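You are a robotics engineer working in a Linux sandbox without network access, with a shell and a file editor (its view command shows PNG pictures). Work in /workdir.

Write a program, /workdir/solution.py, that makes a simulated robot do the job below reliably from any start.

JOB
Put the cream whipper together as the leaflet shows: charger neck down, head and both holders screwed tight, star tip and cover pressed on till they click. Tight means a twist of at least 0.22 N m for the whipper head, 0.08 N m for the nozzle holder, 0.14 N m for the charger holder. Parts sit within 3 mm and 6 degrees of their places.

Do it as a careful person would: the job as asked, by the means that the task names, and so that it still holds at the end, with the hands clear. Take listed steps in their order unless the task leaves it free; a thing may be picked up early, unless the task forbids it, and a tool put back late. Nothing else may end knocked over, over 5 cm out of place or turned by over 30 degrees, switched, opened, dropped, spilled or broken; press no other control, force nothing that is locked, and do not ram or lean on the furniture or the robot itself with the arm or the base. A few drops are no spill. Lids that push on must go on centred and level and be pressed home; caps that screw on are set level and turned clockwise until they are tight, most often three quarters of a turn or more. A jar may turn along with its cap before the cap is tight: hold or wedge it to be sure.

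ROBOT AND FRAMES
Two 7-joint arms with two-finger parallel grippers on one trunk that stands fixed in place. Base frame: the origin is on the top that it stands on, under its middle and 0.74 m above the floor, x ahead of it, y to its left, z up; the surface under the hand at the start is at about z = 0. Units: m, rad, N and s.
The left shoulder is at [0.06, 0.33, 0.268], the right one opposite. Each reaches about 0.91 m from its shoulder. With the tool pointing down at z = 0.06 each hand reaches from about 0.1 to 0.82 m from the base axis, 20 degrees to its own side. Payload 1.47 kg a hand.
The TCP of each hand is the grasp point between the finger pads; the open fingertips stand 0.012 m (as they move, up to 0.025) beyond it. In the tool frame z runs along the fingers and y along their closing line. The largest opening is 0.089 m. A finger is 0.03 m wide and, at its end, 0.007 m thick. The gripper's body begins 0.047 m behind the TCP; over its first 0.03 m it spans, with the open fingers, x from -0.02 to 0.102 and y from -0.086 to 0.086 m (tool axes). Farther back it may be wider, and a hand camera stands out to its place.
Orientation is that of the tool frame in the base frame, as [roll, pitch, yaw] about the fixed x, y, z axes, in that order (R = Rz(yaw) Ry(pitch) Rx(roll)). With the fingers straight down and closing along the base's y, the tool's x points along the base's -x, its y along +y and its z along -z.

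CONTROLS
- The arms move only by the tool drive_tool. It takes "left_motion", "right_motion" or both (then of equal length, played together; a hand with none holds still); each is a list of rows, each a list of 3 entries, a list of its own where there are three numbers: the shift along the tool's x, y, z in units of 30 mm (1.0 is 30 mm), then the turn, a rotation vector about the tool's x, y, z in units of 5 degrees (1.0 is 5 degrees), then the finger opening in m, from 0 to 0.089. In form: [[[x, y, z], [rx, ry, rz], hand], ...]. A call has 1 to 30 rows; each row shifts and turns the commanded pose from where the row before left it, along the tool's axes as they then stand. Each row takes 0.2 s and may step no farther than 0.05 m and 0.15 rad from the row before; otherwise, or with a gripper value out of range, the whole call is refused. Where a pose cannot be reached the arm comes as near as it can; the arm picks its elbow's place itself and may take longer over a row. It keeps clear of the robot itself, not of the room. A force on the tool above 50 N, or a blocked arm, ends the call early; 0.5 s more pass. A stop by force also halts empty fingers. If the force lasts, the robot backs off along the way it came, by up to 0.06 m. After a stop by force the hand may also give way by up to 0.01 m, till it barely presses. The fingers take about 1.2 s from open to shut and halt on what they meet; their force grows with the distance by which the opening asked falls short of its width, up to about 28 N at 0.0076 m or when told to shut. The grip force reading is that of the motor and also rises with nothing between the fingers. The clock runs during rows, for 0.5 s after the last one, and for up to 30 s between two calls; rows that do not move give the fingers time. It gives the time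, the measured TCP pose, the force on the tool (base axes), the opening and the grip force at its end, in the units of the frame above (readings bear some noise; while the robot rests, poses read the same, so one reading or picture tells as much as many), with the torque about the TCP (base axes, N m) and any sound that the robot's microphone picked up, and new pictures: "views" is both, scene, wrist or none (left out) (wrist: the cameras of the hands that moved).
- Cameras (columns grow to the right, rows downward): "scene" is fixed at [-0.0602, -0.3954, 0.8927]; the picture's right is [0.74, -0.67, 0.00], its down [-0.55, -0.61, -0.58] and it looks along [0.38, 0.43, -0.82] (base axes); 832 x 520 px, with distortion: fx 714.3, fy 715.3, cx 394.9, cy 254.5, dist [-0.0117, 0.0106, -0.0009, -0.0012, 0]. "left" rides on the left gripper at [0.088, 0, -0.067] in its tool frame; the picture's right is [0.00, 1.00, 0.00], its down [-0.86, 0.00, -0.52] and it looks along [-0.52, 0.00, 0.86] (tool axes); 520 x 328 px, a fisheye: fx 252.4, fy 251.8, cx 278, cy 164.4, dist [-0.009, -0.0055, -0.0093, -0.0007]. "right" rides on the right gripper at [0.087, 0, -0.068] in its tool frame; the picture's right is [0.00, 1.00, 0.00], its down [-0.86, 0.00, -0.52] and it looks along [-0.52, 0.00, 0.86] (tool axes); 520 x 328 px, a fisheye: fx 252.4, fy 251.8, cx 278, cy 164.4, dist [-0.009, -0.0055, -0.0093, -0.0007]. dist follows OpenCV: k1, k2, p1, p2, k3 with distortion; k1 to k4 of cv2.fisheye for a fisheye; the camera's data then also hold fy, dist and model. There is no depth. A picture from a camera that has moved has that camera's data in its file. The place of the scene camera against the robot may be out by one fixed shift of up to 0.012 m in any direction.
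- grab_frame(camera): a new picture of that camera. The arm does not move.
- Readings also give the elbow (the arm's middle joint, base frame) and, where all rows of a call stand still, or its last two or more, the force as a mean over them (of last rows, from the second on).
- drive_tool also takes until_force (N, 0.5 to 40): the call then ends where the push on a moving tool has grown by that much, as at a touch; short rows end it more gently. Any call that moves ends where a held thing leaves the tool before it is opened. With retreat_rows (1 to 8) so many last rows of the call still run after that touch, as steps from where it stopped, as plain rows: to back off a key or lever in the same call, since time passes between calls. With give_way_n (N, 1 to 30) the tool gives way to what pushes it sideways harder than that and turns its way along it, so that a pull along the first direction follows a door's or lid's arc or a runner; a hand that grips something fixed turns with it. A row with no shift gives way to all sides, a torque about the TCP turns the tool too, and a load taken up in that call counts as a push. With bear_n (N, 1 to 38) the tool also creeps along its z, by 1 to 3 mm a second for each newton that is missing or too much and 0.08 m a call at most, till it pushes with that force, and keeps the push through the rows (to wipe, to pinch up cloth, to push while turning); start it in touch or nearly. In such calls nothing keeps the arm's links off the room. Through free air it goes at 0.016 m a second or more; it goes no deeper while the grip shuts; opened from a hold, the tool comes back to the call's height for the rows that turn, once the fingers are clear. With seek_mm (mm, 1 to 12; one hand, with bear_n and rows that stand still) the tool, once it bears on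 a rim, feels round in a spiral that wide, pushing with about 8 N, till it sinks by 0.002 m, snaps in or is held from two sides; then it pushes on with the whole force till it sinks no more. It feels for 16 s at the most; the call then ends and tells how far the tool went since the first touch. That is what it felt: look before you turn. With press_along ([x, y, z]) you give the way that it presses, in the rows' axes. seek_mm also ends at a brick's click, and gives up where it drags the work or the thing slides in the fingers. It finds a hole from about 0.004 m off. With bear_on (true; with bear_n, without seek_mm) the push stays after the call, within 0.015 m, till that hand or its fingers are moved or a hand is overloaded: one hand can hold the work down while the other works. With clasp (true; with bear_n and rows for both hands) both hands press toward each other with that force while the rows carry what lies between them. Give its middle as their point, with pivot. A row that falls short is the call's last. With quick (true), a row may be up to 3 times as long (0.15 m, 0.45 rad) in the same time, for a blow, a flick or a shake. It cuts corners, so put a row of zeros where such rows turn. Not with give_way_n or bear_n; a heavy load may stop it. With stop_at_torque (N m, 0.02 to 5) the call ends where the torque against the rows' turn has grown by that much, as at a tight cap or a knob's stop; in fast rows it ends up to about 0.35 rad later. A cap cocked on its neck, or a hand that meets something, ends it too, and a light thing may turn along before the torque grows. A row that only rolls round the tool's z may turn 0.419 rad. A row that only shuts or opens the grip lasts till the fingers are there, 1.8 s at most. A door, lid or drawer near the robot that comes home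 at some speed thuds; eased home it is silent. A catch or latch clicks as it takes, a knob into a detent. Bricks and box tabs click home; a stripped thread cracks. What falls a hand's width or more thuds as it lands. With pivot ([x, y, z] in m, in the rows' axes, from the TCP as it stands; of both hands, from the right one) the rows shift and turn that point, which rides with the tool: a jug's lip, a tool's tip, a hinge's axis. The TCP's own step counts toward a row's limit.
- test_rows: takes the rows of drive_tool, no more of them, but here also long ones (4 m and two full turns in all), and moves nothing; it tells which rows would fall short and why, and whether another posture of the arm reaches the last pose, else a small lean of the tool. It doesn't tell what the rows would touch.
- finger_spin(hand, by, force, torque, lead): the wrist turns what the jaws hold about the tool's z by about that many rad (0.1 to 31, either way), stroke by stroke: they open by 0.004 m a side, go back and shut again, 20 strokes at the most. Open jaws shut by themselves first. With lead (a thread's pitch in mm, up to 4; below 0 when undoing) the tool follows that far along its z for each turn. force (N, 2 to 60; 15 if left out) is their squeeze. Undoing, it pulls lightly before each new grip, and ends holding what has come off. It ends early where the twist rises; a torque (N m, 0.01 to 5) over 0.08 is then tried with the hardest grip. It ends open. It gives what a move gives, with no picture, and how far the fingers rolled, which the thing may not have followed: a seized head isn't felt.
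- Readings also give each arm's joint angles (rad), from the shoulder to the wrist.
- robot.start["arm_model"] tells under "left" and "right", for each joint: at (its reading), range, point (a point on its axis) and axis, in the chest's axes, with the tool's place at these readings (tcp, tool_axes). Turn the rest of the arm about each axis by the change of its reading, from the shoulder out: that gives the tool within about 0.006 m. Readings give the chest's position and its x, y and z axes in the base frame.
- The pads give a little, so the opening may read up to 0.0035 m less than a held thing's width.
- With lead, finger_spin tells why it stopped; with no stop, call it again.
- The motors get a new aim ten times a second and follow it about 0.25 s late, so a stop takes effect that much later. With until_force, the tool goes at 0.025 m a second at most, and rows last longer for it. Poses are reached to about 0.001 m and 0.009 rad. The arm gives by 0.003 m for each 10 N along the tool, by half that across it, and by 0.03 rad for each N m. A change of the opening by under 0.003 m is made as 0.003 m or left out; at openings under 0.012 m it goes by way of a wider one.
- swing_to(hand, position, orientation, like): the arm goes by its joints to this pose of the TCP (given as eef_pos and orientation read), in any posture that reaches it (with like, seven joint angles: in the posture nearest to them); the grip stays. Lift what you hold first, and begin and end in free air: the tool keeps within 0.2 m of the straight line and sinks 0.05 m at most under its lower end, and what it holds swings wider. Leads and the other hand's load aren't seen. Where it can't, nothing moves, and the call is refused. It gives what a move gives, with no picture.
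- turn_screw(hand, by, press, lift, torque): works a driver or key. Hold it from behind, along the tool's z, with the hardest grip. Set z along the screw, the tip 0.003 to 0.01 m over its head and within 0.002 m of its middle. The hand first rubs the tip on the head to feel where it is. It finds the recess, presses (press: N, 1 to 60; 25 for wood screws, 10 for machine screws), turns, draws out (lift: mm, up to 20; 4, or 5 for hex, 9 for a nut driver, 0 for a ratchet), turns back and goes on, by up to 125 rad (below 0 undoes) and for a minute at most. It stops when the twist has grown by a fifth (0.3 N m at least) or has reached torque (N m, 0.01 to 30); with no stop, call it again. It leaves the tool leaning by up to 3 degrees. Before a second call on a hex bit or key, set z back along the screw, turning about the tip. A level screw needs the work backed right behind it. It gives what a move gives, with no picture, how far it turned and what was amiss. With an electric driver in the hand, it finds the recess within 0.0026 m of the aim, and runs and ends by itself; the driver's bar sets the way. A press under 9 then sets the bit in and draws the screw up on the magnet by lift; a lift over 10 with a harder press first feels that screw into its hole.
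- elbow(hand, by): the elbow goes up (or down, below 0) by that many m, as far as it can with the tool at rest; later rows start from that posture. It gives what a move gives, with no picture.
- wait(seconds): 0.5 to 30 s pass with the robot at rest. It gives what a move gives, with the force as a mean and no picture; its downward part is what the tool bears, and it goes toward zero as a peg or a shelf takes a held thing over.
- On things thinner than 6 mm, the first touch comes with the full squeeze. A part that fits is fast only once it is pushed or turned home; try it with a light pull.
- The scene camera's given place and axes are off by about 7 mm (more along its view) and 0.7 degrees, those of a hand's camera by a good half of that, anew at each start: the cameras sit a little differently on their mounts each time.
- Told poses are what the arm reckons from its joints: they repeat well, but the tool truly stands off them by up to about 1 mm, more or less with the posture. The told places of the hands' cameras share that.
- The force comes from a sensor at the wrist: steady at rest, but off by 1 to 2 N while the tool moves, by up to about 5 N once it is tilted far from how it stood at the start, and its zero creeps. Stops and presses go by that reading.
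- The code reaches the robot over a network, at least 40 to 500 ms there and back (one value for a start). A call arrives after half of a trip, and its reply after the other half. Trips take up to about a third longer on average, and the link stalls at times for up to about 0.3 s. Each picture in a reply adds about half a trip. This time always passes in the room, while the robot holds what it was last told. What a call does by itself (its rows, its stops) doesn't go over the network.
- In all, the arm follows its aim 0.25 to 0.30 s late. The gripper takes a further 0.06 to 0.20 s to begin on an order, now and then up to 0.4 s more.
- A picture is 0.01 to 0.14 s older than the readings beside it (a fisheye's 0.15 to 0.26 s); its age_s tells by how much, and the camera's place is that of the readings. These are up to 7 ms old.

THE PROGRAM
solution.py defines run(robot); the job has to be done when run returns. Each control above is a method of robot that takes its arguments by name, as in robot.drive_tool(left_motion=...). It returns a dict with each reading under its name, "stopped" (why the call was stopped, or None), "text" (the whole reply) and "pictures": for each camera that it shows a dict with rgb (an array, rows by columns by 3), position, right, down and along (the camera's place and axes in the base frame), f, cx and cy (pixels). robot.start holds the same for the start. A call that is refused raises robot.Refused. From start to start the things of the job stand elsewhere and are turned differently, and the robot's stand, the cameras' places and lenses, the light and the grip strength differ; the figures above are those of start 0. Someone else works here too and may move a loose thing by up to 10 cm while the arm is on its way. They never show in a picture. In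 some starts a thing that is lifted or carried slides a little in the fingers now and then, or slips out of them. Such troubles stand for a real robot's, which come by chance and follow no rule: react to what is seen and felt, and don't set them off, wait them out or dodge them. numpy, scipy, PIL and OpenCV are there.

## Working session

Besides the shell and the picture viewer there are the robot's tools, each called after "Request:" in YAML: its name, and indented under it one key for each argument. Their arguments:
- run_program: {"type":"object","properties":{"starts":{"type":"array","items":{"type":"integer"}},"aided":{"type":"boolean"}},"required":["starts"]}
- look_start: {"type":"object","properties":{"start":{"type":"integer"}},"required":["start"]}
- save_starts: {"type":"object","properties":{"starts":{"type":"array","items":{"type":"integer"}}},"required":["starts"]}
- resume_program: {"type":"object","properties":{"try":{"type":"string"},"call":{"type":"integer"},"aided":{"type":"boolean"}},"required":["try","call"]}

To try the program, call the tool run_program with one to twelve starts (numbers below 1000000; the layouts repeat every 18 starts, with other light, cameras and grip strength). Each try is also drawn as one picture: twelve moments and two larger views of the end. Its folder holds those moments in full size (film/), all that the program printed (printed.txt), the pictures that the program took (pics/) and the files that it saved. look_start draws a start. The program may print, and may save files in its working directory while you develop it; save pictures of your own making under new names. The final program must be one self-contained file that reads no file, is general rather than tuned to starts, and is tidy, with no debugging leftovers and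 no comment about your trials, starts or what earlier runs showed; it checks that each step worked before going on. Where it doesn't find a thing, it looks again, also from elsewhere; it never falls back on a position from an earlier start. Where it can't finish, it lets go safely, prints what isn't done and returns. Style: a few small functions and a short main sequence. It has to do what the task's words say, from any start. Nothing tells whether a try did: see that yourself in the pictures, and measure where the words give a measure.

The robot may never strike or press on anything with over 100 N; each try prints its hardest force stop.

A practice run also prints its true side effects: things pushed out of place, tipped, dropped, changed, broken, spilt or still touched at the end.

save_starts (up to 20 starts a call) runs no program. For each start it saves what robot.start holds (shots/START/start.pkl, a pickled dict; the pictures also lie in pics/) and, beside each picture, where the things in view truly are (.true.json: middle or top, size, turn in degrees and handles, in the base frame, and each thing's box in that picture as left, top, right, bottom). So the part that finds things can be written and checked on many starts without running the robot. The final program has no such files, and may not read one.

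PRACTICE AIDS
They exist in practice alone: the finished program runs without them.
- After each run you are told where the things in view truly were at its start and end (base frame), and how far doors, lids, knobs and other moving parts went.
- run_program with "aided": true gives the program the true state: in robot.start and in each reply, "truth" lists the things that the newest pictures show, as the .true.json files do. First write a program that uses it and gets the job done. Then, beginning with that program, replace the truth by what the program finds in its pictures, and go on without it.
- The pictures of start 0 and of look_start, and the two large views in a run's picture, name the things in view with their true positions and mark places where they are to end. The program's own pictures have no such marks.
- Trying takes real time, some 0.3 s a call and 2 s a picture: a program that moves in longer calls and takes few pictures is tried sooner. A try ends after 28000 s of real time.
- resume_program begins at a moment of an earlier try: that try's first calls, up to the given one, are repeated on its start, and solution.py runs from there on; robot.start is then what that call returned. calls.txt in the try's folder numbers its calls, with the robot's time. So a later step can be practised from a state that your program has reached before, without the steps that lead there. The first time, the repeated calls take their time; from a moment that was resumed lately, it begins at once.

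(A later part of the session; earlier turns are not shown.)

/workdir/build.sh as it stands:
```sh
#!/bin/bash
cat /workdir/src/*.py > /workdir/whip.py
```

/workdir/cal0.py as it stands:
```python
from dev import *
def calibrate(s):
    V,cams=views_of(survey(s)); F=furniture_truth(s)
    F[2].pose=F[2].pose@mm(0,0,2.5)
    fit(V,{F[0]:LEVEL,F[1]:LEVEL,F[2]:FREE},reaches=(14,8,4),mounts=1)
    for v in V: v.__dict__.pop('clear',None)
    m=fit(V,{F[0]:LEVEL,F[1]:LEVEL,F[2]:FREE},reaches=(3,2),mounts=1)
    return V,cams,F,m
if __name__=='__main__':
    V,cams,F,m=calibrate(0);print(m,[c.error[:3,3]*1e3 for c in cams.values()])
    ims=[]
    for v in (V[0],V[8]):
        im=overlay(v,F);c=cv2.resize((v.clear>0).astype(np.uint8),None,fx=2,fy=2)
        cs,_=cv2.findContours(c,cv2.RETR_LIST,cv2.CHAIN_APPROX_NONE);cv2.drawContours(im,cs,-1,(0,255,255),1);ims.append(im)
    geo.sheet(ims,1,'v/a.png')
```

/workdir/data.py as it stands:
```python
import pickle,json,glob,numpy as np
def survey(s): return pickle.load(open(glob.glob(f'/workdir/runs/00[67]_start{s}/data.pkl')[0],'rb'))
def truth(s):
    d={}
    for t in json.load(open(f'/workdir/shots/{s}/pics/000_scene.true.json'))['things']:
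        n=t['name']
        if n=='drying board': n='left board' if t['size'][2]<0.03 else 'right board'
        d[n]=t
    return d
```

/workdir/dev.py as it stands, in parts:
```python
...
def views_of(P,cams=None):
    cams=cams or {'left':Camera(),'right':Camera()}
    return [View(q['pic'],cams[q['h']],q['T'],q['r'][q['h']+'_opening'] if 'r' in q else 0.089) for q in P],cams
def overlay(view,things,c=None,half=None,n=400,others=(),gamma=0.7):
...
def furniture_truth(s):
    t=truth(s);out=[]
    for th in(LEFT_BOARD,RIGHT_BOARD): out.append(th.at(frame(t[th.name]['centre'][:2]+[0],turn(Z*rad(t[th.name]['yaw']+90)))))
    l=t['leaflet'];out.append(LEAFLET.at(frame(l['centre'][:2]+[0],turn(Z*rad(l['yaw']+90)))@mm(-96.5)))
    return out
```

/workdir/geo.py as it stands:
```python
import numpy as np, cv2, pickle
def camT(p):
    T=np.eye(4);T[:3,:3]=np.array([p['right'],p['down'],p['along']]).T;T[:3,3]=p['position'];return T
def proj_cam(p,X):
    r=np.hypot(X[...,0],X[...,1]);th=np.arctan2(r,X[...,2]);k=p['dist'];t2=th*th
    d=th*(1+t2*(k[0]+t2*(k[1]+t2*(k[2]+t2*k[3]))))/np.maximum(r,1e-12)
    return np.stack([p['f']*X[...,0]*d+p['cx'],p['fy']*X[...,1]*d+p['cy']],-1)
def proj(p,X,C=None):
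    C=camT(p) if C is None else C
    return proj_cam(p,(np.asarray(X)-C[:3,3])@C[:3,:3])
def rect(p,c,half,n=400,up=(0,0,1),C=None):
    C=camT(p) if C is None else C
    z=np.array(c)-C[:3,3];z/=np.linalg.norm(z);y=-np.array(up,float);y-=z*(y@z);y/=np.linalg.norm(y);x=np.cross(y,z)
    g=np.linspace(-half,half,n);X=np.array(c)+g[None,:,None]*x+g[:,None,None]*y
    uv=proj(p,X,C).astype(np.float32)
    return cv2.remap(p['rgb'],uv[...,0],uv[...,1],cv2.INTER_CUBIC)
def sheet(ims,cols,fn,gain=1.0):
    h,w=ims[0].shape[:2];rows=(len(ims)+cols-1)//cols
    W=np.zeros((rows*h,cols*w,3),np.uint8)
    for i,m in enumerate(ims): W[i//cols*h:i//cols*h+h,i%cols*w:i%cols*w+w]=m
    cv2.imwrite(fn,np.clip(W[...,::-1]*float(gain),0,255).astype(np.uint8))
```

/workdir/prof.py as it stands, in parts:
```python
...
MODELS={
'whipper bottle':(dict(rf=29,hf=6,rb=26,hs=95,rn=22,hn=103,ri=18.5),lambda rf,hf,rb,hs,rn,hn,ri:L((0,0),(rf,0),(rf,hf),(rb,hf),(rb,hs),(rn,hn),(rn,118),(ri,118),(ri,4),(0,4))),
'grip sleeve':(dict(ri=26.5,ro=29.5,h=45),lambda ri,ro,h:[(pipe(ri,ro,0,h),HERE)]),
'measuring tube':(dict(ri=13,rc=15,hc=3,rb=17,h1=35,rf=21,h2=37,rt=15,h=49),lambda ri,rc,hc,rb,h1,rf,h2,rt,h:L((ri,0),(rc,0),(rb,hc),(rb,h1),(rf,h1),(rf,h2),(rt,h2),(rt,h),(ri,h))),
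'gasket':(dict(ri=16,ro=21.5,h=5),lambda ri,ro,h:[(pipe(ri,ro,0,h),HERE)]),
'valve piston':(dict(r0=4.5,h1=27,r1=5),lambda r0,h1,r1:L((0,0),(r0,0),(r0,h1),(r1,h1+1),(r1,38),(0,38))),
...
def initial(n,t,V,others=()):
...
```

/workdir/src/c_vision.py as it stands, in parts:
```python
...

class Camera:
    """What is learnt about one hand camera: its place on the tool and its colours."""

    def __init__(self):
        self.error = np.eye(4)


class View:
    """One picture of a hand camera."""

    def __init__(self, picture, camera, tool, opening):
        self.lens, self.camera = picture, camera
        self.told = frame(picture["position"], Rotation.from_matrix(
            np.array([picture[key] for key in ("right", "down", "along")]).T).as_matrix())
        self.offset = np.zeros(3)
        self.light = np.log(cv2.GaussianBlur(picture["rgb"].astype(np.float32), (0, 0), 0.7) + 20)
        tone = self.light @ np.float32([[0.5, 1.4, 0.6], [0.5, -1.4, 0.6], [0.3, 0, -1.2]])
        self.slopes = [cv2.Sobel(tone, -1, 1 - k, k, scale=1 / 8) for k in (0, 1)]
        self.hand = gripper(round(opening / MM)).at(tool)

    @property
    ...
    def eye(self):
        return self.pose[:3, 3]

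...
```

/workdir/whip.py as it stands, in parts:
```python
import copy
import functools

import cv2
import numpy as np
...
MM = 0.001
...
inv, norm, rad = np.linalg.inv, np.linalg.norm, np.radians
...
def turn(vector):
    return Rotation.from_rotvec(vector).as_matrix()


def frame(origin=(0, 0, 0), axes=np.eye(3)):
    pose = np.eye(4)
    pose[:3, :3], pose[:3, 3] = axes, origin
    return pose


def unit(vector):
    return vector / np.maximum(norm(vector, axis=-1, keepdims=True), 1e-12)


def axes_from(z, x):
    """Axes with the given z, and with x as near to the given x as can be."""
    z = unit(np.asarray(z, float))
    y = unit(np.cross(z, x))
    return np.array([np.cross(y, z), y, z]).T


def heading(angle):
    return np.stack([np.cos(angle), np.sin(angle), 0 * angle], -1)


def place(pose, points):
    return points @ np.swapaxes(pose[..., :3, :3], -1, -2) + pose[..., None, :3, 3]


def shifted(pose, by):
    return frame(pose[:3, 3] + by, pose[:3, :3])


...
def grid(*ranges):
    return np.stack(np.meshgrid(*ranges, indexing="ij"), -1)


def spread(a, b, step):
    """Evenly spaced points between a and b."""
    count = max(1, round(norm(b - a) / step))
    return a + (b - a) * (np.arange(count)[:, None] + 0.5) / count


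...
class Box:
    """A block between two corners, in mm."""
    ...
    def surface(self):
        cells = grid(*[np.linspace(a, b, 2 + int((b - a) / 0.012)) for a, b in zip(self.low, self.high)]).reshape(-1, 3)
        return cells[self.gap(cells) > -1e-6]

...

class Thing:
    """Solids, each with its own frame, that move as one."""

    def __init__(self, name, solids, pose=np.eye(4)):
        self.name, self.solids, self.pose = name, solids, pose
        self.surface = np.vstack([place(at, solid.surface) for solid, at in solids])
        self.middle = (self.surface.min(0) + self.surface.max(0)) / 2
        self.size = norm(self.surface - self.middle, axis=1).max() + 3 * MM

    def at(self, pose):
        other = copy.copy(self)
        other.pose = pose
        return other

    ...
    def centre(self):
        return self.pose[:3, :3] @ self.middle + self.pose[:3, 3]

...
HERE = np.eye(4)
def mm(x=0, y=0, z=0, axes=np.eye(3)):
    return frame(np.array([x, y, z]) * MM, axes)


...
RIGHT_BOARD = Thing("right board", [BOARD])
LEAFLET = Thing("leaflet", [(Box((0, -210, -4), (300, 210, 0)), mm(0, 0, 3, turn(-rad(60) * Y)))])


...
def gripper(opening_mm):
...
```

View /workdir/v/a.png

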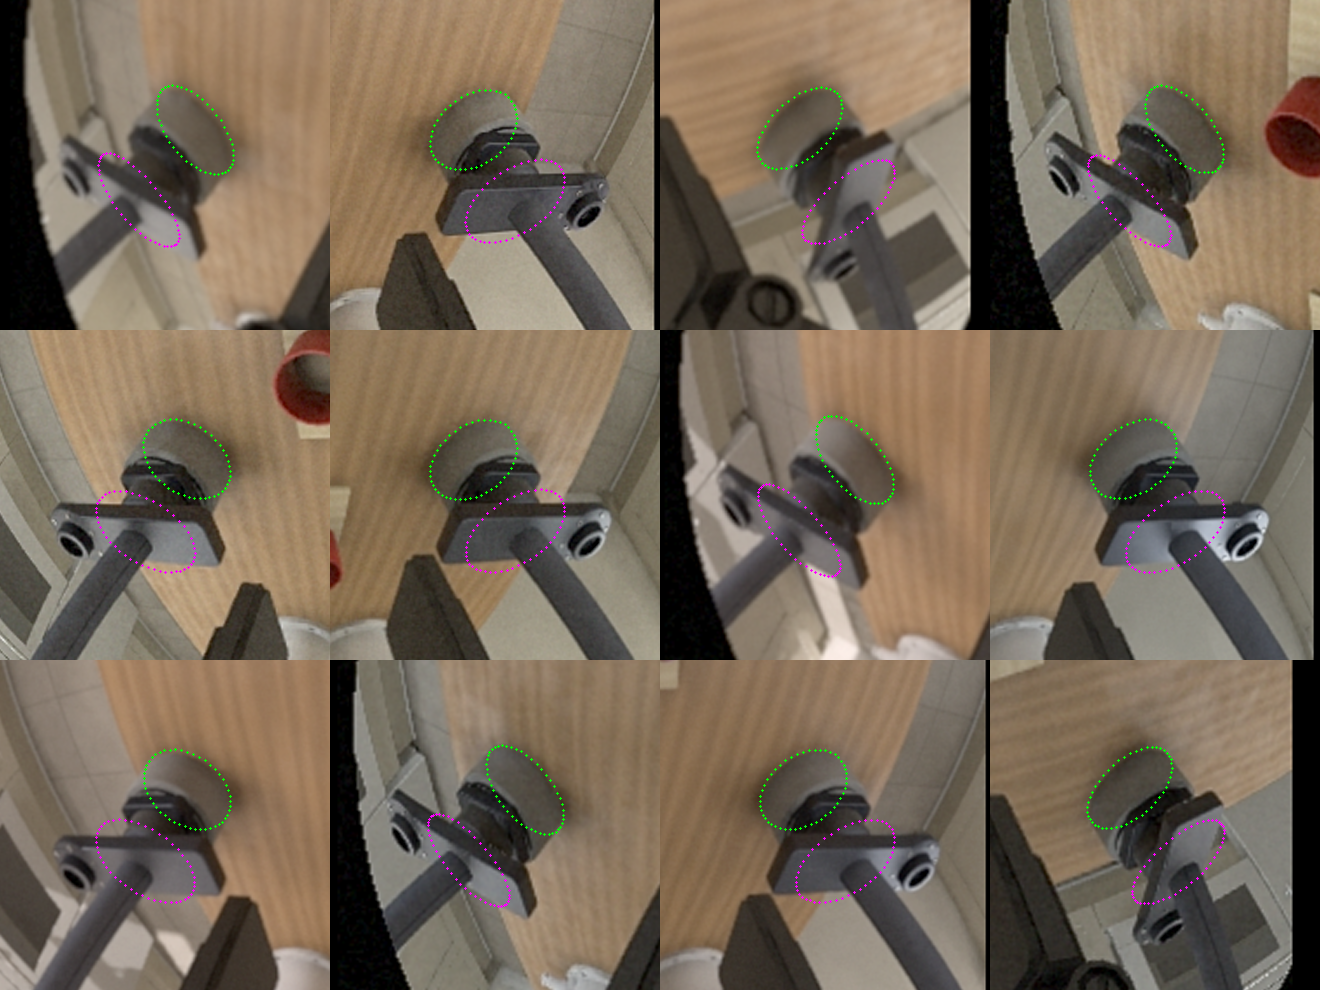

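```bash
cd /workdir; python - <<'E'
s=open('src/a_geometry.py').read()
s=s.replace("import functools\n","import functools\nimport itertools\n")
s=s.replace("""        cells = grid(*[np.linspace(a, b, 2 + int((b - a) / 0.012)) for a, b in zip(self.low, self.high)]).reshape(-1, 3)
""","""        step = max(self.high - self.low) / 9
        cells = grid(*[np.linspace(a, b, 2 + int((b - a) / step)) for a, b in zip(self.low, self.high)]).reshape(-1, 3)
""")
s=s.replace('''class Thing:
''','''class Balls:
    """A chain of spheres."""

    def __init__(self, centres, radius):
        self.centres, self.radius = centres, radius
        self.surface = np.vstack([centres + radius * side for side in (X, Y, Z, -X, -Y, -Z)])

    def gap(self, points):
        return norm(points[..., None, :] - self.centres, axis=-1).min(-1) - self.radius


class Thing:
''')
open('src/a_geometry.py','w').write(s)
s=open('src/b_shapes.py').read()
s=s.replace('''LEAFLET = Thing("leaflet", [(Box((0, -210, -4), (300, 210, 0)), mm(0, 0, 3, turn(-rad(60) * Y)))])
''','''LEAFLET = Thing("leaflet", [(Box((0, -210, -4), (300, 210, 0)), mm(0, 0, 5.5, turn(-rad(60) * Y)))])
ROOM = Thing("room", [(Box((-900, -900, -100), (900, 900, 0)), HERE), (Box((720, -900, 0), (900, 900, 900)), HERE)])
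TRUNK = Thing("trunk", [(Box((-100, -50, 0), (56, 50, 115)), HERE), (Box((-25, -25, 0), (25, 25, 900)), HERE)])
''')
open('src/b_shapes.py','w').write(s)
E
cat > src/d_arms.py <<'E'


# ---------------------------------------------------------------- the arms

class Trouble(Exception):
    """A step did not go as planned."""


OPEN = 0.089
DOWN = np.diag([-1.0, 1, -1])
REST = np.array([0.6, -0.2, 0, 2, 0, 1.4, 0])
STIFFNESS = np.array([1, 1, 1, 0.3, 1, 0.3, 0])
LINK_RADIUS = 0.065


def clearance(points, things, within=0.03):
    """For each set of points, how near it comes to the things."""
    return np.min([thing.gap(points, within).min(-1) for thing in things], 0)


class Arm:
    """One arm with its gripper and camera. `load` is what it holds, placed in the tool's frame."""

    def __init__(self, cell, side):
        start = cell.robot.start
        model, chest = start["arm_model"][side], np.array(start["chest position"])
        self.cell, self.side, self.opening, self.load = cell, side, OPEN, None
        self.zero, self.limits = np.array(model["at"]), np.array(model["range"]).T
        self.points, self.axes = model["point"] + chest, unit(np.array(model["axis"]))
        self.tcp = frame(model["tcp"] + chest, Rotation.from_matrix(np.array(model["tool_axes"]).T).as_matrix())
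        self.camera = Camera(start["pictures"][side], self.pose)

    def reading(self, name):
        return np.array(self.cell.state[f"{self.side}_{name}"])

    @property
    def pose(self):
        return frame(self.reading("eef_pos"), Rotation.from_euler("xyz", self.reading("orientation")).as_matrix())

    @property
    def posture(self):
        return self.reading("joint angles")

    @property
    def hand(self):
        return gripper(round(self.reading("opening") / MM)).at(self.pose)

    @property
    def body(self):
        return Thing("arm", [(Balls(self.links(self.posture[None], 0)[0], LINK_RADIUS), HERE)])

    def chain(self, postures):
        """The tool's poses, and the joints' places and axes."""
        poses, points, axes = np.tile(HERE, (len(postures), 1, 1)), [], []
        for angles, point, axis in zip((postures - self.zero).T, self.points, self.axes):
            points.append(place(poses, point[None])[:, 0])
            axes.append(poses[:, :3, :3] @ axis)
            poses = poses @ frame(point) @ frame(axes=turn(angles[:, None] * axis)) @ frame(-point)
        return poses @ self.tcp, np.stack(points, 1), np.stack(axes, 1)

    def links(self, postures, first=1):
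        """Centres of spheres that fill the links."""
        joints = self.chain(postures)[1]
        joints[:, 0, 2] = 0
        joints = joints[:, [0, 1, 3, 4, 6]]
        return np.concatenate([joints[:, k, None] + (joints[:, k + 1] - joints[:, k])[:, None] * np.linspace(0, end, count)[:, None]
                               for k, (end, count) in enumerate([(1, 8), (1, 8), (1, 9), (0.4, 2)]) if k >= first], 1)

    def solve(self, goals, postures, ease=25):
        """Postures that reach the goals, found from the given ones and eased toward rest, and whether they do."""
        for step in range(ease + 12):
            tools, points, axes = self.chain(postures)
            error = np.c_[goals[..., :3, 3] - tools[:, :3, 3],
                          0.3 * Rotation.from_matrix(goals[..., :3, :3] @ tools[:, :3, :3].swapaxes(1, 2)).as_rotvec()]
            rates = np.concatenate([np.cross(axes, tools[:, None, :3, 3] - points), 0.3 * axes], 2)
            pull = (REST - postures) * STIFFNESS * 0.2 * (step < ease)
            left = error - np.einsum("nj,njk->nk", pull, rates)
            move = pull + (rates @ np.linalg.solve(rates.swapaxes(1, 2) @ rates + 1e-4 * np.eye(6), left[..., None]))[..., 0]
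            move /= np.maximum(1, np.abs(move).max(1, keepdims=True) / 0.4)
            postures = np.clip(postures + move, self.limits[0] + 0.12, self.limits[1] - 0.12)
        return postures, norm(error, axis=1) < 0.3 * MM

    def reach(self, goals):
        """For each goal the easiest posture that keeps the links clear, and its strain; infinite if there is none."""
        seeds = REST + [[0, 0, 0, 0, 0, 0, -2], [0] * 7, [0, 0, 0, 0, 0, 0, 2], [0, 0, 0.5, 0, 1, 0, 0], [0, 0, -0.5, 0, -1, 0, 0]]
        postures, reached = self.solve(np.repeat(goals, len(seeds), 0), np.tile(seeds, (len(goals), 1)))
        reached &= clearance(self.links(postures), self.obstacles(), 0.1) > LINK_RADIUS + 0.01
        near_limit = np.maximum(0.45 - np.minimum(postures - self.limits[0], self.limits[1] - postures), 0).sum(1)
        strain = np.where(reached, norm((postures - REST) * STIFFNESS, axis=1) + 3 * near_limit, np.inf)
        best = strain.reshape(len(goals), -1).argmin(1) + len(seeds) * np.arange(len(goals))
        return postures[best], strain[best]

    @property
    def other(self):
        return next(arm for arm in self.cell.arms if arm is not self)

    @property
    def carried(self):
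        return [self.load.at(self.pose @ self.load.pose)] if self.load else []

    def obstacles(self, but=()):
        things = [ROOM, TRUNK, *self.cell.things, self.other.hand, self.other.body, *self.other.carried]
        return [thing for thing in things if thing not in but]

    def outline(self):
        """Points on the hand and its load, in the tool's frame."""
        hand = gripper(round(self.reading("opening") / MM)).surface[::3]
        return np.vstack([hand, place(self.load.pose, self.load.surface[::3])]) if self.load else hand

    def call(self, control, **arguments):
        try:
            self.cell.state = getattr(self.cell.robot, control)(**arguments)
        except self.cell.robot.Refused as refusal:
            raise Trouble(f"the {self.side} arm refused: {refusal}")
        return self.cell.state["stopped"]

    def drive(self, rows, **options):
        """Play rows of (shift, turn) in the tool's axes; returns why they were stopped, if they were."""
        rows = [[list(shift / 0.03), list(rotation / rad(5)), float(self.opening)] for shift, rotation in rows]
        return self.call("drive_tool", **{f"{self.side}_motion": rows}, **options)

    def line(self, goal, step=0.03, **options):
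        """Move the tool straight to the goal; returns why it was stopped, if it was."""
        way = inv(self.pose) @ goal
        rotation = Rotation.from_matrix(way[:3, :3]).as_rotvec()
        count = int(max(min(norm(way[:3, 3]) / step, 29), norm(rotation) / 0.12)) + 1
        return self.drive([(way[:3, 3] @ turn(rotation * k / count) / count, rotation / count) for k in range(count)], **options)

    def grip(self, opening):
        self.opening = min(max(opening, 0), OPEN)
        return self.drive([(0 * Z, 0 * Z)] * 2)

    def route(self, goal, floor):
        """Postures that lead to the goal posture through free air."""
        ends, outline, things = np.array([self.posture, goal]), self.outline(), self.obstacles()
        tools = self.chain(ends)[0]
        margin = min(0.025, 0.8 * clearance(place(tools, outline), things).min())
        floor = min(floor, place(tools, outline)[..., 2].min() - 5 * MM)
        raised = np.array([shifted(tool, by * Z) for by in (0.04, 0.1, 0.2) for tool in tools])
        stops, reached = self.solve(raised, np.tile(ends, (3, 1)), 0)
        hubs = [[swivel, -0.3, 0, 2.2, 0, 1.2, end[6]] for swivel in (-0.3, 0.6) for end in ends]
        stops = np.vstack([ends, stops[reached], hubs])

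        @functools.cache
        def free(a, b):
            postures = spread(stops[a], stops[b], 0.05)
            points = place(self.chain(postures)[0], outline)
            return (points[..., 2].min() > floor and clearance(points, things).min() > margin
                    and clearance(self.links(postures), things, 0.1).min() > LINK_RADIUS)

        ways = [(0, *between, 1) for count in range(4) for between in itertools.permutations(range(2, len(stops)), count)]
        for way in sorted(ways, key=lambda way: norm(np.diff(stops[list(way)], axis=0), axis=1).sum() + 0.1 * len(way)):
            if all(free(a, b) for a, b in itertools.pairwise(way)):
                return stops[list(way)]
        raise Trouble(f"the {self.side} arm has no free way")

    def swing(self, posture, floor=0.085):
        """Travel to a posture, in stages so short that the arm keeps to the checked way."""
        for a, b in itertools.pairwise(self.route(posture, floor)):
            count = int(np.abs((b - a) / [0.8, 0.6, 0.8, 0.6, 0.8, 0.8, 2]).max()) + 1
            for stage in a + (b - a) * np.arange(1, count + 1)[:, None] / count:
                tool = self.chain(stage[None])[0][0]
                if self.call("swing_to", hand=self.side, position=list(tool[:3, 3]), like=list(stage),
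                             orientation=list(Rotation.from_matrix(tool[:3, :3]).as_euler("xyz"))):
                    raise Trouble(self.cell.state["stopped"])

    def go(self, goals, costs=0, within=0.015):
        """Travel to the cheapest of the goals that is clear and in reach, and return its number."""
        costs = np.zeros(len(goals)) + costs
        for batch in np.array_split(np.argsort(costs), len(goals) // 40 + 1):
            batch = batch[clearance(place(goals[batch], self.outline()), self.obstacles()) > within]
            if len(batch):
                postures, strain = self.reach(goals[batch])
                total = costs[batch] + 0.3 * strain + 0.05 * norm(postures - self.posture, axis=1)
                if np.isfinite(total.min()):
                    self.swing(postures[total.argmin()])
                    return batch[total.argmin()]
        raise Trouble(f"the {self.side} arm cannot get there")

    def park(self):
        outward = np.sign(self.points[0, 1])
        goal = frame((0.22, outward * 0.52, 0.35), turn(outward * rad(90) * Z) @ DOWN)
        if norm(goal - self.pose) > 0.05:
            self.go(goal[None])

    def look(self):
        self.call("wait", seconds=0.5)
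        return View(self.cell.robot.grab_frame(camera=self.side)["pictures"][self.side], self.camera, self.hand)

    def viewpoints(self, target, bearings, heights, distance, rolls=(0,), aims=(0.15,)):
        """Tool poses that put the camera at the given bearings and angles of height from the target."""
        choices = grid(bearings, heights, rolls, aims).reshape(-1, 4)
        poses = []
        for bearing, height, roll, aim in choices:
            back = heading(bearing) * np.cos(height) + Z * np.sin(height)
            axes = axes_from(-back, heading(bearing - np.pi / 2)) @ turn(roll * Z) @ turn(-aim * X)
            poses.append(frame(target + distance * back, axes) @ inv(self.camera.mount))
        return np.array(poses), choices
E
python - <<'E'
s=open('/workdir/src/a_geometry.py').read()
s=s.replace("""    pose = np.eye(4)
    pose[:3, :3], pose[:3, 3] = axes, origin
    return pose
""","""    pose = np.tile(np.eye(4), np.broadcast_shapes(np.shape(origin)[:-1], np.shape(axes)[:-2]) + (1, 1))
    pose[..., :3, :3], pose[..., :3, 3] = axes, origin
    return pose
""")
s=s.replace("return frame(pose[:3, 3] + by, pose[:3, :3])","return frame(pose[..., :3, 3] + by, pose[..., :3, :3])")
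open('/workdir/src/a_geometry.py','w').write(s)
s=open('/workdir/src/c_vision.py').read()
s=s.replace('''class Camera:
    """What is learnt about one hand camera: its place on the tool and its colours."""

    def __init__(self):
        self.error = np.eye(4)
''','''def told_pose(picture):
    axes = np.array([picture[key] for key in ("right", "down", "along")]).T
    return frame(picture["position"], Rotation.from_matrix(axes).as_matrix())


class Camera:
    """A hand camera: its place on the tool as told, and by how much that turns out to be off."""

    def __init__(self, picture, tool):
        self.told, self.error = inv(tool) @ told_pose(picture), HERE

    @property
    def mount(self):
        return self.told @ self.error
''')
s=s.replace('''    def __init__(self, picture, camera, tool, opening):
        self.lens, self.camera = picture, camera
        self.told = frame(picture["position"], Rotation.from_matrix(
            np.array([picture[key] for key in ("right", "down", "along")]).T).as_matrix())
        self.offset = np.zeros(3)
''','''    def __init__(self, picture, camera, hand):
        self.lens, self.camera, self.hand = picture, camera, hand
        self.told, self.offset = told_pose(picture), np.zeros(3)
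''')
s=s.replace("        self.hand = gripper(round(opening / MM)).at(tool)\n","")
open('/workdir/src/c_vision.py','w').write(s)
s=open('/workdir/dev.py').read()
s=s.replace("""    cams=cams or {'left':Camera(),'right':Camera()}
    return [View(q['pic'],cams[q['h']],q['T'],q['r'][q['h']+'_opening'] if 'r' in q else 0.089) for q in P],cams""","""    cams=cams or {q['h']:Camera(q['pic'],q['T']) for q in P}
    return [View(q['pic'],cams[q['h']],gripper(round(1000*q['r'][q['h']+'_opening']) if 'r' in q else 89).at(q['T'])) for q in P],cams""")
open('/workdir/dev.py','w').write(s)
s=open('/workdir/cal0.py').read()
s=s.replace("    F[2].pose=F[2].pose@mm(0,0,2.5)\n","")
open('/workdir/cal0.py','w').write(s)
E
./build.sh; cat survey_exp.py; python -c "
from whip import *
print(len(gripper(89).surface))"
```

```text
import sys; sys.path.insert(0,'/workdir')
from exp import *
def run(robot):
    sys.stdout=open('log.txt','w');x=X(robot)
    park={'left':frame([0.22,0.52,0.35],turn([0,0,1.57])@DOWN),'right':frame([0.22,-0.52,0.35],turn([0,0,-1.57])@DOWN)}
    x.swing('left',park['left'])
    for h,sg in(('right',-1),('left',1)):
        for px,py,pz,az,tilt in((0.36,0.06,0.26,0,0),(0.36,0.24,0.26,10,-20),(0.34,0.2,0.24,80,0),(0.36,0.36,0.26,100,-25),(0.33,0.26,0.26,160,0),(0.36,0.06,0.26,190,-15),(0.24,0.14,0.26,270,10),(0.34,0.32,0.26,290,0)):
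            R=turn([0,0,np.radians(sg*az)])@turn([0,-np.radians(tilt),0])@DOWN
            if x.swing(h,frame([px,sg*py,pz],R)): x.shot(h,'survey')
        x.swing(h,park[h])
    x.P[0]['start']={k:v for k,v in robot.start.items() if k!='pictures'}
    x.save();sys.stdout.flush()
3266
```

```bash
cd /workdir; cat > xcell.py <<'E'
import sys; sys.path.insert(0,'/workdir')
from dev import *
import pickle,traceback
class XCell:
    def __init__(s,robot,start=None):
        s.robot=robot;s.state=robot.start;s.things=[];s.P=[]
        if start is not None:
            import types
            s0=pickle.load(open(f'/workdir/shots/{start}/start.pkl','rb'));s.robot=types.SimpleNamespace(start=s0);s.state=s0
        s.arms=[Arm(s,h) for h in('left','right')];s.robot=robot;s.state=robot.start
    def shot(s,arm,tag=''):
        v=arm.look();s.P.append(dict(tag=tag,h=arm.side,T=arm.pose,pic=v.lens,r={k:x for k,x in s.state.items() if k not in('pictures','arm_model')}));return v
    def save(s): pickle.dump(s.P,open('data.pkl','wb'));sys.stdout.flush()
def which_start():
    import os;return int(os.getcwd().split('start')[-1].split('_')[0])
E
cat > solution.py <<'E'
import sys; sys.path.insert(0,'/workdir')
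from xcell import *
def run(robot):
    sys.stdout=open('log.txt','w');s=which_start();c=XCell(robot);t=truth(s);F=furniture_truth(s)
    c.things=F+[Thing(n,[(Balls(np.array([v['centre']]),max(v['size'])/2),HERE)]) for n,v in t.items() if 'board' not in n and n!='leaflet']
    L,R=c.arms
    try:
        L.park()
        for arm,names in((R,['valve piston','cream charger','nozzle holder','charger holder','star tip','tip cover','whipper bottle','whipper head','right board']),(L,['whipper bottle','whipper head','grip sleeve','measuring tube','gasket'])):
            for n in names:
                ctr=np.array(t[n]['centre'])+(0.04*Z if n=='whipper bottle' else 0)
                for k,h in enumerate((35,50,35,75)):
                    try:
                        G,ch=arm.viewpoints(ctr,rad(np.arange(0,360,20)),rad([h,h+10,h+20]),0.165 if n in('whipper bottle','right board') else 0.135,aims=(0.15,0.35))
                        cost=np.abs((ch[:,0]-k*np.pi/2+np.pi)%(2*np.pi)-np.pi)+2*(ch[:,1]-rad(h))
                        t0=time.time();i=arm.go(G,cost);v=c.shot(arm,n)
                        print(n,np.degrees(ch[i]),'err',(arm.pose-G[i])[:3,3]*1e3,'t',c.state['time'],'%.1f'%(time.time()-t0))
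                    except Trouble as e: print(n,k,e)
            arm.park()
    except Exception: traceback.print_exc(file=sys.stdout)
    c.save()
E
```

```text
(no output)
```

Request:
run_program:
  starts: [1,3,7]
  aided: true

```text
start 1: the program ran to its end; ended at 294 s after 236 calls; force stops 0; side effects: none; picture: runs/009_start1/film.png
truly, at the start (base frame, m): whipper bottle middle [0.321, 0.056, 0.059], turned -78.0 degrees; grip sleeve middle [0.474, 0.204, 0.032], turned -178.0 degrees; measuring tube middle [0.224, 0.198, 0.034], turned 117.0 degrees; gasket middle [0.42, 0.294, 0.022], turned 85.0 degrees; valve piston middle [0.235, -0.183, 0.028], turned -86.0 degrees; cream charger middle [0.234, -0.277, 0.033], turned 122.0 degrees; whipper head middle [0.376, 0.217, 0.038], turned 98.0 degrees; nozzle holder middle [0.474, -0.107, 0.021], turned 138.0 degrees; charger holder middle [0.301, -0.212, 0.024], turned -171.0 degrees; star tip middle [0.403, -0.074, 0.017], turned -108.0 degrees; tip cover middle [0.465, -0.249, 0.019], turned -97.0 degrees; drying board middle [0.347, -0.159, 0.019], turned -89.0 degrees; leaflet middle [0.63, 0.03, 0.133], turned -90.0 degrees; drying board middle [0.361, 0.248, 0.012], turned -95.0 degrees
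truly, at the end (base frame, m): whipper bottle middle [0.321, 0.056, 0.059], turned -78.0 degrees; grip sleeve middle [0.474, 0.204, 0.032], turned -178.0 degrees; measuring tube middle [0.224, 0.198, 0.034], turned 117.0 degrees; gasket middle [0.42, 0.294, 0.022], turned 85.0 degrees; valve piston middle [0.235, -0.183, 0.028], turned -86.0 degrees; cream charger middle [0.234, -0.277, 0.033], turned 122.0 degrees; whipper head middle [0.376, 0.217, 0.038], turned 98.0 degrees; nozzle holder middle [0.472, -0.11, 0.02], turned -132.0 degrees; charger holder middle [0.357, -0.216, 0.024], turned 96.0 degrees; star tip middle [0.403, -0.074, 0.017], turned -108.0 degrees; tip cover middle [0.462, -0.249, 0.019], turned 177.0 degrees

start 3: the program ran to its end; ended at 311 s after 237 calls; force stops 0; side effects: none; picture: runs/009_start3/film.png
truly, at the start (base frame, m): whipper bottle middle [0.225, -0.106, 0.059], turned -76.0 degrees; grip sleeve middle [0.163, 0.103, 0.032], turned -2.0 degrees; measuring tube middle [0.237, 0.288, 0.019], turned -9.0 degrees; gasket middle [0.32, 0.18, 0.022], turned 90.0 degrees; valve piston middle [0.232, -0.356, 0.028], turned -177.0 degrees; cream charger middle [0.388, -0.264, 0.042], turned 178.0 degrees; whipper head middle [0.292, 0.023, 0.037], turned 8.0 degrees; nozzle holder middle [0.363, -0.359, 0.021], turned 122.0 degrees; charger holder middle [0.311, -0.316, 0.024], turned -122.0 degrees; star tip middle [0.258, -0.281, 0.017], turned 51.0 degrees; tip cover middle [0.361, -0.181, 0.019], turned 124.0 degrees; leaflet middle [0.529, -0.073, 0.133], turned -91.0 degrees; drying board middle [0.27, -0.27, 0.019], turned -92.0 degrees; drying board middle [0.265, 0.13, 0.012], turned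 -90.0 degrees
truly, at the end (base frame, m): whipper bottle middle [0.225, -0.106, 0.059], turned -76.0 degrees; grip sleeve middle [0.163, 0.103, 0.032], turned -2.0 degrees; measuring tube middle [0.237, 0.288, 0.019], turned -9.0 degrees; gasket middle [0.32, 0.18, 0.022], turned 90.0 degrees; valve piston middle [0.232, -0.356, 0.028], turned -177.0 degrees; cream charger middle [0.388, -0.264, 0.042], turned 178.0 degrees; whipper head middle [0.292, 0.023, 0.037], turned 8.0 degrees; nozzle holder middle [0.363, -0.359, 0.021], turned 122.0 degrees; charger holder middle [0.311, -0.316, 0.024], turned -122.0 degrees; star tip middle [0.258, -0.281, 0.017], turned 51.0 degrees; tip cover middle [0.361, -0.181, 0.019], turned 124.0 degrees; drying board middle [0.27, -0.27, 0.019], turned -92.0 degrees

start 7: the program ran to its end; ended at 336 s after 243 calls; force stops 0; side effects: none; picture: runs/009_start7/film.png
truly, at the start (base frame, m): whipper bottle middle [0.33, 0.006, 0.059], turned -104.0 degrees; grip sleeve middle [0.246, 0.154, 0.03], turned 93.0 degrees; measuring tube middle [0.251, 0.297, 0.034], turned 58.0 degrees; gasket middle [0.436, 0.28, 0.022], turned 90.0 degrees; valve piston middle [0.319, -0.249, 0.028], turned 71.0 degrees; cream charger middle [0.387, -0.165, 0.042], turned -147.0 degrees; whipper head middle [0.356, 0.255, 0.038], turned 21.0 degrees; nozzle holder middle [0.318, -0.302, 0.011], turned 33.0 degrees; charger holder middle [0.344, -0.093, 0.024], turned -51.0 degrees; star tip middle [0.398, -0.049, 0.008], turned -97.0 degrees; tip cover middle [0.257, -0.154, 0.019], turned 39.0 degrees; drying board middle [0.381, 0.23, 0.012], turned -90.0 degrees; drying board middle [0.372, -0.17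, 0.019], turned -90.0 degrees; leaflet middle [0.63, 0.03, 0.133], turned -90.0 degrees
truly, at the end (base frame, m): whipper bottle middle [0.33, 0.006, 0.059], turned -104.0 degrees; grip sleeve middle [0.246, 0.154, 0.03], turned 93.0 degrees; measuring tube middle [0.251, 0.297, 0.034], turned 58.0 degrees; gasket middle [0.436, 0.28, 0.022], turned 90.0 degrees; valve piston middle [0.319, -0.249, 0.028], turned 71.0 degrees; cream charger middle [0.387, -0.165, 0.042], turned -147.0 degrees; whipper head middle [0.356, 0.255, 0.038], turned 21.0 degrees; nozzle holder middle [0.318, -0.302, 0.011], turned 33.0 degrees; charger holder middle [0.344, -0.093, 0.024], turned -51.0 degrees; star tip middle [0.398, -0.049, 0.008], turned -97.0 degrees; tip cover middle [0.257, -0.154, 0.019], turned 39.0 degrees
```

```bash
cd /workdir; head -60 runs/009_start1/log.txt; grep -v err runs/009_start[37]/log.txt; head -20 runs/009_start1/calls.txt | cut -c1-200
```

```text
valve piston [ 0.   35.    0.    8.59] err [ 0.05 -0.1   0.  ] t 8.4 5.4
valve piston [80.   50.    0.   20.05] err [-0.61 -0.14 -0.01] t 11.3 2.8
valve piston [140.    35.     0.    20.05] err [ 0.02 -0.13  0.13] t 13.8 2.3
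valve piston [260.    75.     0.     8.59] err [-0.21 -0.1   0.22] t 21.4 6.1
cream charger [ 0.   35.    0.   20.05] err [-0.17  0.1   0.03] t 28.0 5.5
cream charger [80.   50.    0.   20.05] err [-0.21 -0.04 -0.31] t 30.9 2.6
cream charger [100.    35.     0.    20.05] err [-0.68 -0.56  0.03] t 33.2 2.3
cream charger [260.    85.     0.    20.05] err [0.12 0.03 0.34] t 40.4 6.5
nozzle holder [ 0.   55.    0.    8.59] err [-0.3  -0.3  -0.15] t 45.6 4.8
nozzle holder [80.   50.    0.    8.59] err [0.02 0.15 0.34] t 48.9 3.2
nozzle holder [180.    35.     0.     8.59] err [ 0.25  0.4  -0.5 ] t 53.9 4.4
nozzle holder [280.    75.     0.    20.05] err [-0.15 -0.28  0.14] t 61.4 6.5
charger holder [ 0.   35.    0.    8.59] err [0.15 0.3  0.2 ] t 66.3 4.2
charger holder [80.   50.    0.   20.05] err [ 0.19 -0.24 -0.41] t 69.1 2.8
charger holder [140.    35.     0.    20.05] err [ 0.22 -0.13  0.23] t 71.7 2.5
charger holder [260.    75.     0.     8.59] err [-0.01 -0.2  -0.38] t 79.2 6.4
star tip [ 0.   35.    0.    8.59] err [-0.55 -0.2  -0.3 ] t 84.5 4.6
star tip [80.   50.    0.    8.59] err [ 0.42 -0.05 -0.16] t 88.5 3.8
star tip [180.    35.     0.     8.59] err [ 0.15 -0.6  -0.1 ] t 93.5 4.5
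star tip [280.    75.     0.     8.59] err [0.6  0.   0.32] t 101.8 6.9
tip cover [ 0.   35.    0.    8.59] err [ 0.05 -0.    0.2 ] t 108.1 5.4
tip cover [80.   50.    0.    8.59] err [ 0.12 -0.25  0.14] t 112.1 3.7
tip cover [180.    35.     0.     8.59] err [ 0.45 -0.4  -0.4 ] t 120.2 6.4
tip cover [260.    75.     0.    20.05] err [-0.15 -0.17 -0.06] t 125.1 4.3
whipper bottle [ 0.   35.    0.    8.59] err [ 0.07 -0.    0.09] t 129.7 4.2
whipper bottle [80.   50.    0.    8.59] err [ 0.47 -0.14 -0.24] t 132.9 2.9
whipper bottle [180.    35.     0.     8.59] err [ 0.03  0.   -0.51] t 136.2 3.1
whipper bottle [280.    75.     0.    20.05] err [ 0.3  -0.13  0.16] t 143.4 6.1
whipper head [ 0.   35.    0.    8.59] err [-0.15 -0.3  -0.3 ] t 148.8 4.7
whipper head [80.   50.    0.    8.59] err [-0.08  0.05  0.04] t 153.1 4.0
whipper head [180.    35.     0.     8.59] err [ 0.05  0.2  -0.1 ] t 158.2 4.6
whipper head [280.    75.     0.    20.05] err [-0.35 -0.38  0.24] t 167.7 8.2
right board [ 0.   35.    0.    8.59] err [ 0.07  0.3  -0.21] t 173.9 5.9
right board [80.   50.    0.    8.59] err [ 0.47 -0.04 -0.14] t 176.9 2.8
right board [160.    35.     0.     8.59] err [ 0.31  0.41 -0.11] t 179.7 3.1
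right board [280.    75.     0.    20.05] err [ 0.2  -0.13  0.36] t 187.2 6.7
whipper bottle [ 0.   35.    0.    8.59] err [-0.02 -0.3  -0.24] t 198.8 5.4
whipper bottle [80.   50.    0.    8.59] err [0.35 0.01 0.34] t 203.2 4.6
whipper bottle [180.    35.     0.     8.59] err [-0.08 -0.6   0.06] t 210.0 6.0
whipper bottle [260.    75.     0.    20.05] err [-0.26  0.17 -0.17] t 212.8 3.1
whipper head [ 0.   35.    0.    8.59] err [ 0.16 -0.5  -0.33] t 216.1 3.4
whipper head [80.   50.    0.    8.59] err [ 0.1   0.3  -0.08] t 219.5 3.2
whipper head [180.    35.     0.     8.59] err [ 0.44 -0.    0.07] t 227.8 7.8
whipper head [260.    75.     0.    20.05] err [0.09 0.12 0.11] t 232.1 4.3
grip sleeve [ 0.   55.    0.    8.59] err [-0.1   0.6   0.22] t 236.9 4.9
grip sleeve [80.   50.    0.    8.59] err [-0.   -0.2  -0.38] t 240.1 3.3
grip sleeve [180.    35.     0.     8.59] err [ 0.04  0.3  -0.23] t 247.8 7.3
grip sleeve [280.    75.     0.    20.05] err [ 0.12 -0.15  0.01] t 252.3 4.4
measuring tube [ 0.   35.    0.    8.59] err [ 0.26 -0.3   0.07] t 257.2 4.8
measuring tube [40.   50.    0.   20.05] err [-0.12 -0.23 -0.4 ] t 259.8 2.7
measuring tube [220.    35.     0.    20.05] err [0.27 0.27 0.18] t 265.6 5.4
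measuring tube [220.    75.     0.     8.59] err [-0.28  0.47  0.21] t 269.8 4.2
gasket [ 0.   35.    0.    8.59] err [ 0.26  0.1  -0.53] t 276.1 6.2
gasket [80.   50.    0.    8.59] err [-0.4   0.1  -0.18] t 279.3 3.2
gasket [180.    45.     0.     8.59] err [ 0.57  0.1  -0.39] t 287.4 7.1
gasket [260.    75.     0.    20.05] err [-0.01  0.12 -0.19] t 290.6 3.6
1 1.2 s swing_to
2 2.6 s swing_to
3 5.1 s swing_to
4 7.4 s swing_to
5 8.4 s wait
6 8.5 s grab_frame
7 10.3 s swing_to
8 11.3 s wait
9 11.4 s grab_frame
10 12.7 s swing_to
11 13.8 s wait
12 13.8 s grab_frame
13 16.7 s swing_to
14 19.4 s swing_to
15 20.4 s swing_to
16 21.4 s wait
17 21.5 s grab_frame
18 22.6 s swing_to
19 24.8 s swing_to
20 27.0 s swing_to
```

```bash
cd /workdir; cat > t4.py <<'E'
from prof import *
import prof
MODELS['whipper head'][0].update(h=30,hc=57,hn0=46,ly0=17,lz0=30,ly1=30,lz1=38,ly2=47,lz2=20)
D={}
for s in (1,3,7):
    V,cams,F,m=calibrate(s);P=pickle.load(open(f'runs/009_start{s}/data.pkl','rb'));W,_=views_of(P,cams);t=truth(s)
    e0=[c.error[:3,3]*1e3 for c in cams.values()]
    m2=fit(V+W,{F[0]:LEVEL,F[1]:LEVEL,F[2]:FREE},reaches=(4,2),mounts=1,drift=0.4*MM)
    print(s,m,m2,e0,[c.error[:3,3]*1e3 for c in cams.values()],np.std([v.offset for v in V+W],0)*1e3,[(f.centre[:2]-t[f.name]['centre'][:2])*1e3 for f in F[:2]])
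    for v in V+W: v.__dict__.pop('clear',None)
    I={}
    for n in MODELS:
        U=[v for v,q in zip(W,P) if q['tag']==n];c=np.array(t[n]['centre'])
        sc,th=initial(n,t[n],U);print(' ',n,'%.2f'%sc,(th.centre-c)*1e3,th.axis);I[n]=[U,th,FREE*[.2,.2,.2,1,1,1] if t[n]['tilt']>1 else LEVEL*[.2,.2,0,0,0,.2],[]]
    D[s]=dict(I=I,F=F,V=V,W=W,P=P)
pickle.dump(D,open('D.pkl','wb'))
ims=[overlay(v,[D[s]['I'][n][1]],D[s]['I'][n][1].centre,0.05,320) for n in['whipper head'] for s in D for v in D[s]['I'][n][0][:4]]
geo.sheet(ims,4,'v/a.png')
E
time python t4.py
```

```text
1 [np.float64(0.7192632779989024), np.float64(0.7475042555440181), np.float64(0.796070433060952)] [np.float64(0.716075496980007), np.float64(0.6872170697672305), np.float64(0.8015303948125339)] [array([ 6.14, -0.1 ,  0.62]), array([ 0.47,  2.76, -2.82])] [array([5.19, 0.14, 1.23]), array([-0.09,  3.4 , -2.4 ])] [0.46 0.47 0.41] [array([-0.42,  0.31]), array([-2.37, -0.73])]
  whipper bottle 0.43 [-0.19 -0.46  0.  ] [0. 0. 1.]
  grip sleeve 0.50 [-0.44 -0.51  0.  ] [0. 0. 1.]
  measuring tube 0.41 [-0.21  0.66  0.  ] [0. 0. 1.]
  gasket 0.59 [ 0.2  -0.23  0.  ] [0. 0. 1.]
  valve piston 0.46 [-1.61 -0.17  0.  ] [0. 0. 1.]
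  cream charger 0.48 [-1.92 -0.06 -0.1 ] [0. 0. 1.]
  nozzle holder 0.26 [-2.55 -2.67 -0.19] [-0.59  0.81  0.03]
  charger holder 0.09 [-0.71 -0.13  2.34] [-1.   -0.03 -0.01]
  star tip 0.41 [-0.77 -1.03  0.62] [-0.94  0.3  -0.14]
  tip cover 0.46 [-4.44 -1.04  0.35] [ 0.06  1.   -0.03]
  whipper head 0.31 [ 0.17 -0.45  0.  ] [0. 0. 1.]
3 [np.float64(0.7634796301809675), np.float64(0.7653257135078678), np.float64(0.9165455641090838)] [np.float64(0.7304092753795668), np.float64(0.7048402630866337), np.float64(0.849376744519298)] [array([ 0.58,  6.09, -5.98]), array([-5.34, -4.42, -3.88])] [array([-0.27,  5.93, -5.42]), array([-5.5 , -4.19, -3.44])] [0.21 0.3  0.22] [array([-0.3 ,  0.05]), array([-0.84, -0.63])]
  whipper bottle 0.46 [-0.4  -0.11  0.  ] [0. 0. 1.]
  grip sleeve 0.57 [-0.23  0.23  0.  ] [0. 0. 1.]
  measuring tube 0.61 [0.26 0.32 0.6 ] [0.03 0.99 0.12]
  gasket 0.60 [-0.02  0.59  0.  ] [0. 0. 1.]
  valve piston 0.53 [-0.14 -0.34 -0.  ] [0. 0. 1.]
  cream charger 0.55 [-0.36  0.01 -0.1 ] [0. 0. 1.]
  nozzle holder 0.40 [-0.34 -0.76  0.54] [-0.59  0.81 -0.  ]
  charger holder 0.61 [-0.07 -0.16  1.31] [-0.4  -0.92  0.01]
  star tip 0.43 [-0.28 -0.2   0.83] [ 0.77 -0.63 -0.14]
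  tip cover 0.56 [ 0.1  -0.04  1.88] [-0.8  -0.6   0.01]
  whipper head 0.34 [-0.1  -0.7   0.45] [-0.   -0.23  0.97]
7 [np.float64(0.7485050923839944), np.float64(0.8489744559128739), np.float64(0.8849118837642634)] [np.float64(0.6891432989662302), np.float64(0.7650707325420274), np.float64(0.801546880294894)] [array([ 2.23, -2.03,  2.84]), array([-2.97,  4.07,  3.65])] [array([ 1.84, -2.01,  2.92]), array([-3.16,  3.68,  3.66])] [0.25 0.34 0.19] [array([ 0.06, -0.09]), array([0.45, 0.52])]
  whipper bottle 0.40 [0.36 0.11 0.  ] [0. 0. 1.]
  grip sleeve 0.55 [-0.6  -0.12  0.8 ] [-0.27 -0.09  0.96]
  measuring tube 0.39 [-0.08 -0.85  0.  ] [0. 0. 1.]
  gasket 0.45 [0.29 0.05 0.  ] [0. 0. 1.]
  valve piston 0.45 [-0.    0.92 -0.  ] [0. 0. 1.]
  cream charger 0.49 [ 0.69  0.61 -0.1 ] [0. 0. 1.]
  nozzle holder 0.37 [-0.36  1.18  1.38] [-0.56  0.83  0.01]
  charger holder 0.56 [-0.32  0.82  1.13] [ 0.78  0.63 -0.  ]
  star tip 0.40 [1.47 1.15 0.66] [-0.98 -0.01 -0.19]
  tip cover 0.51 [-0.12  0.91  1.45] [ 0.64 -0.77  0.01]
  whipper head 0.26 [ 0.06 -0.89  0.  ] [0. 0. 1.]
real	0m23.296s
user	0m22.085s
sys	0m3.548s
```

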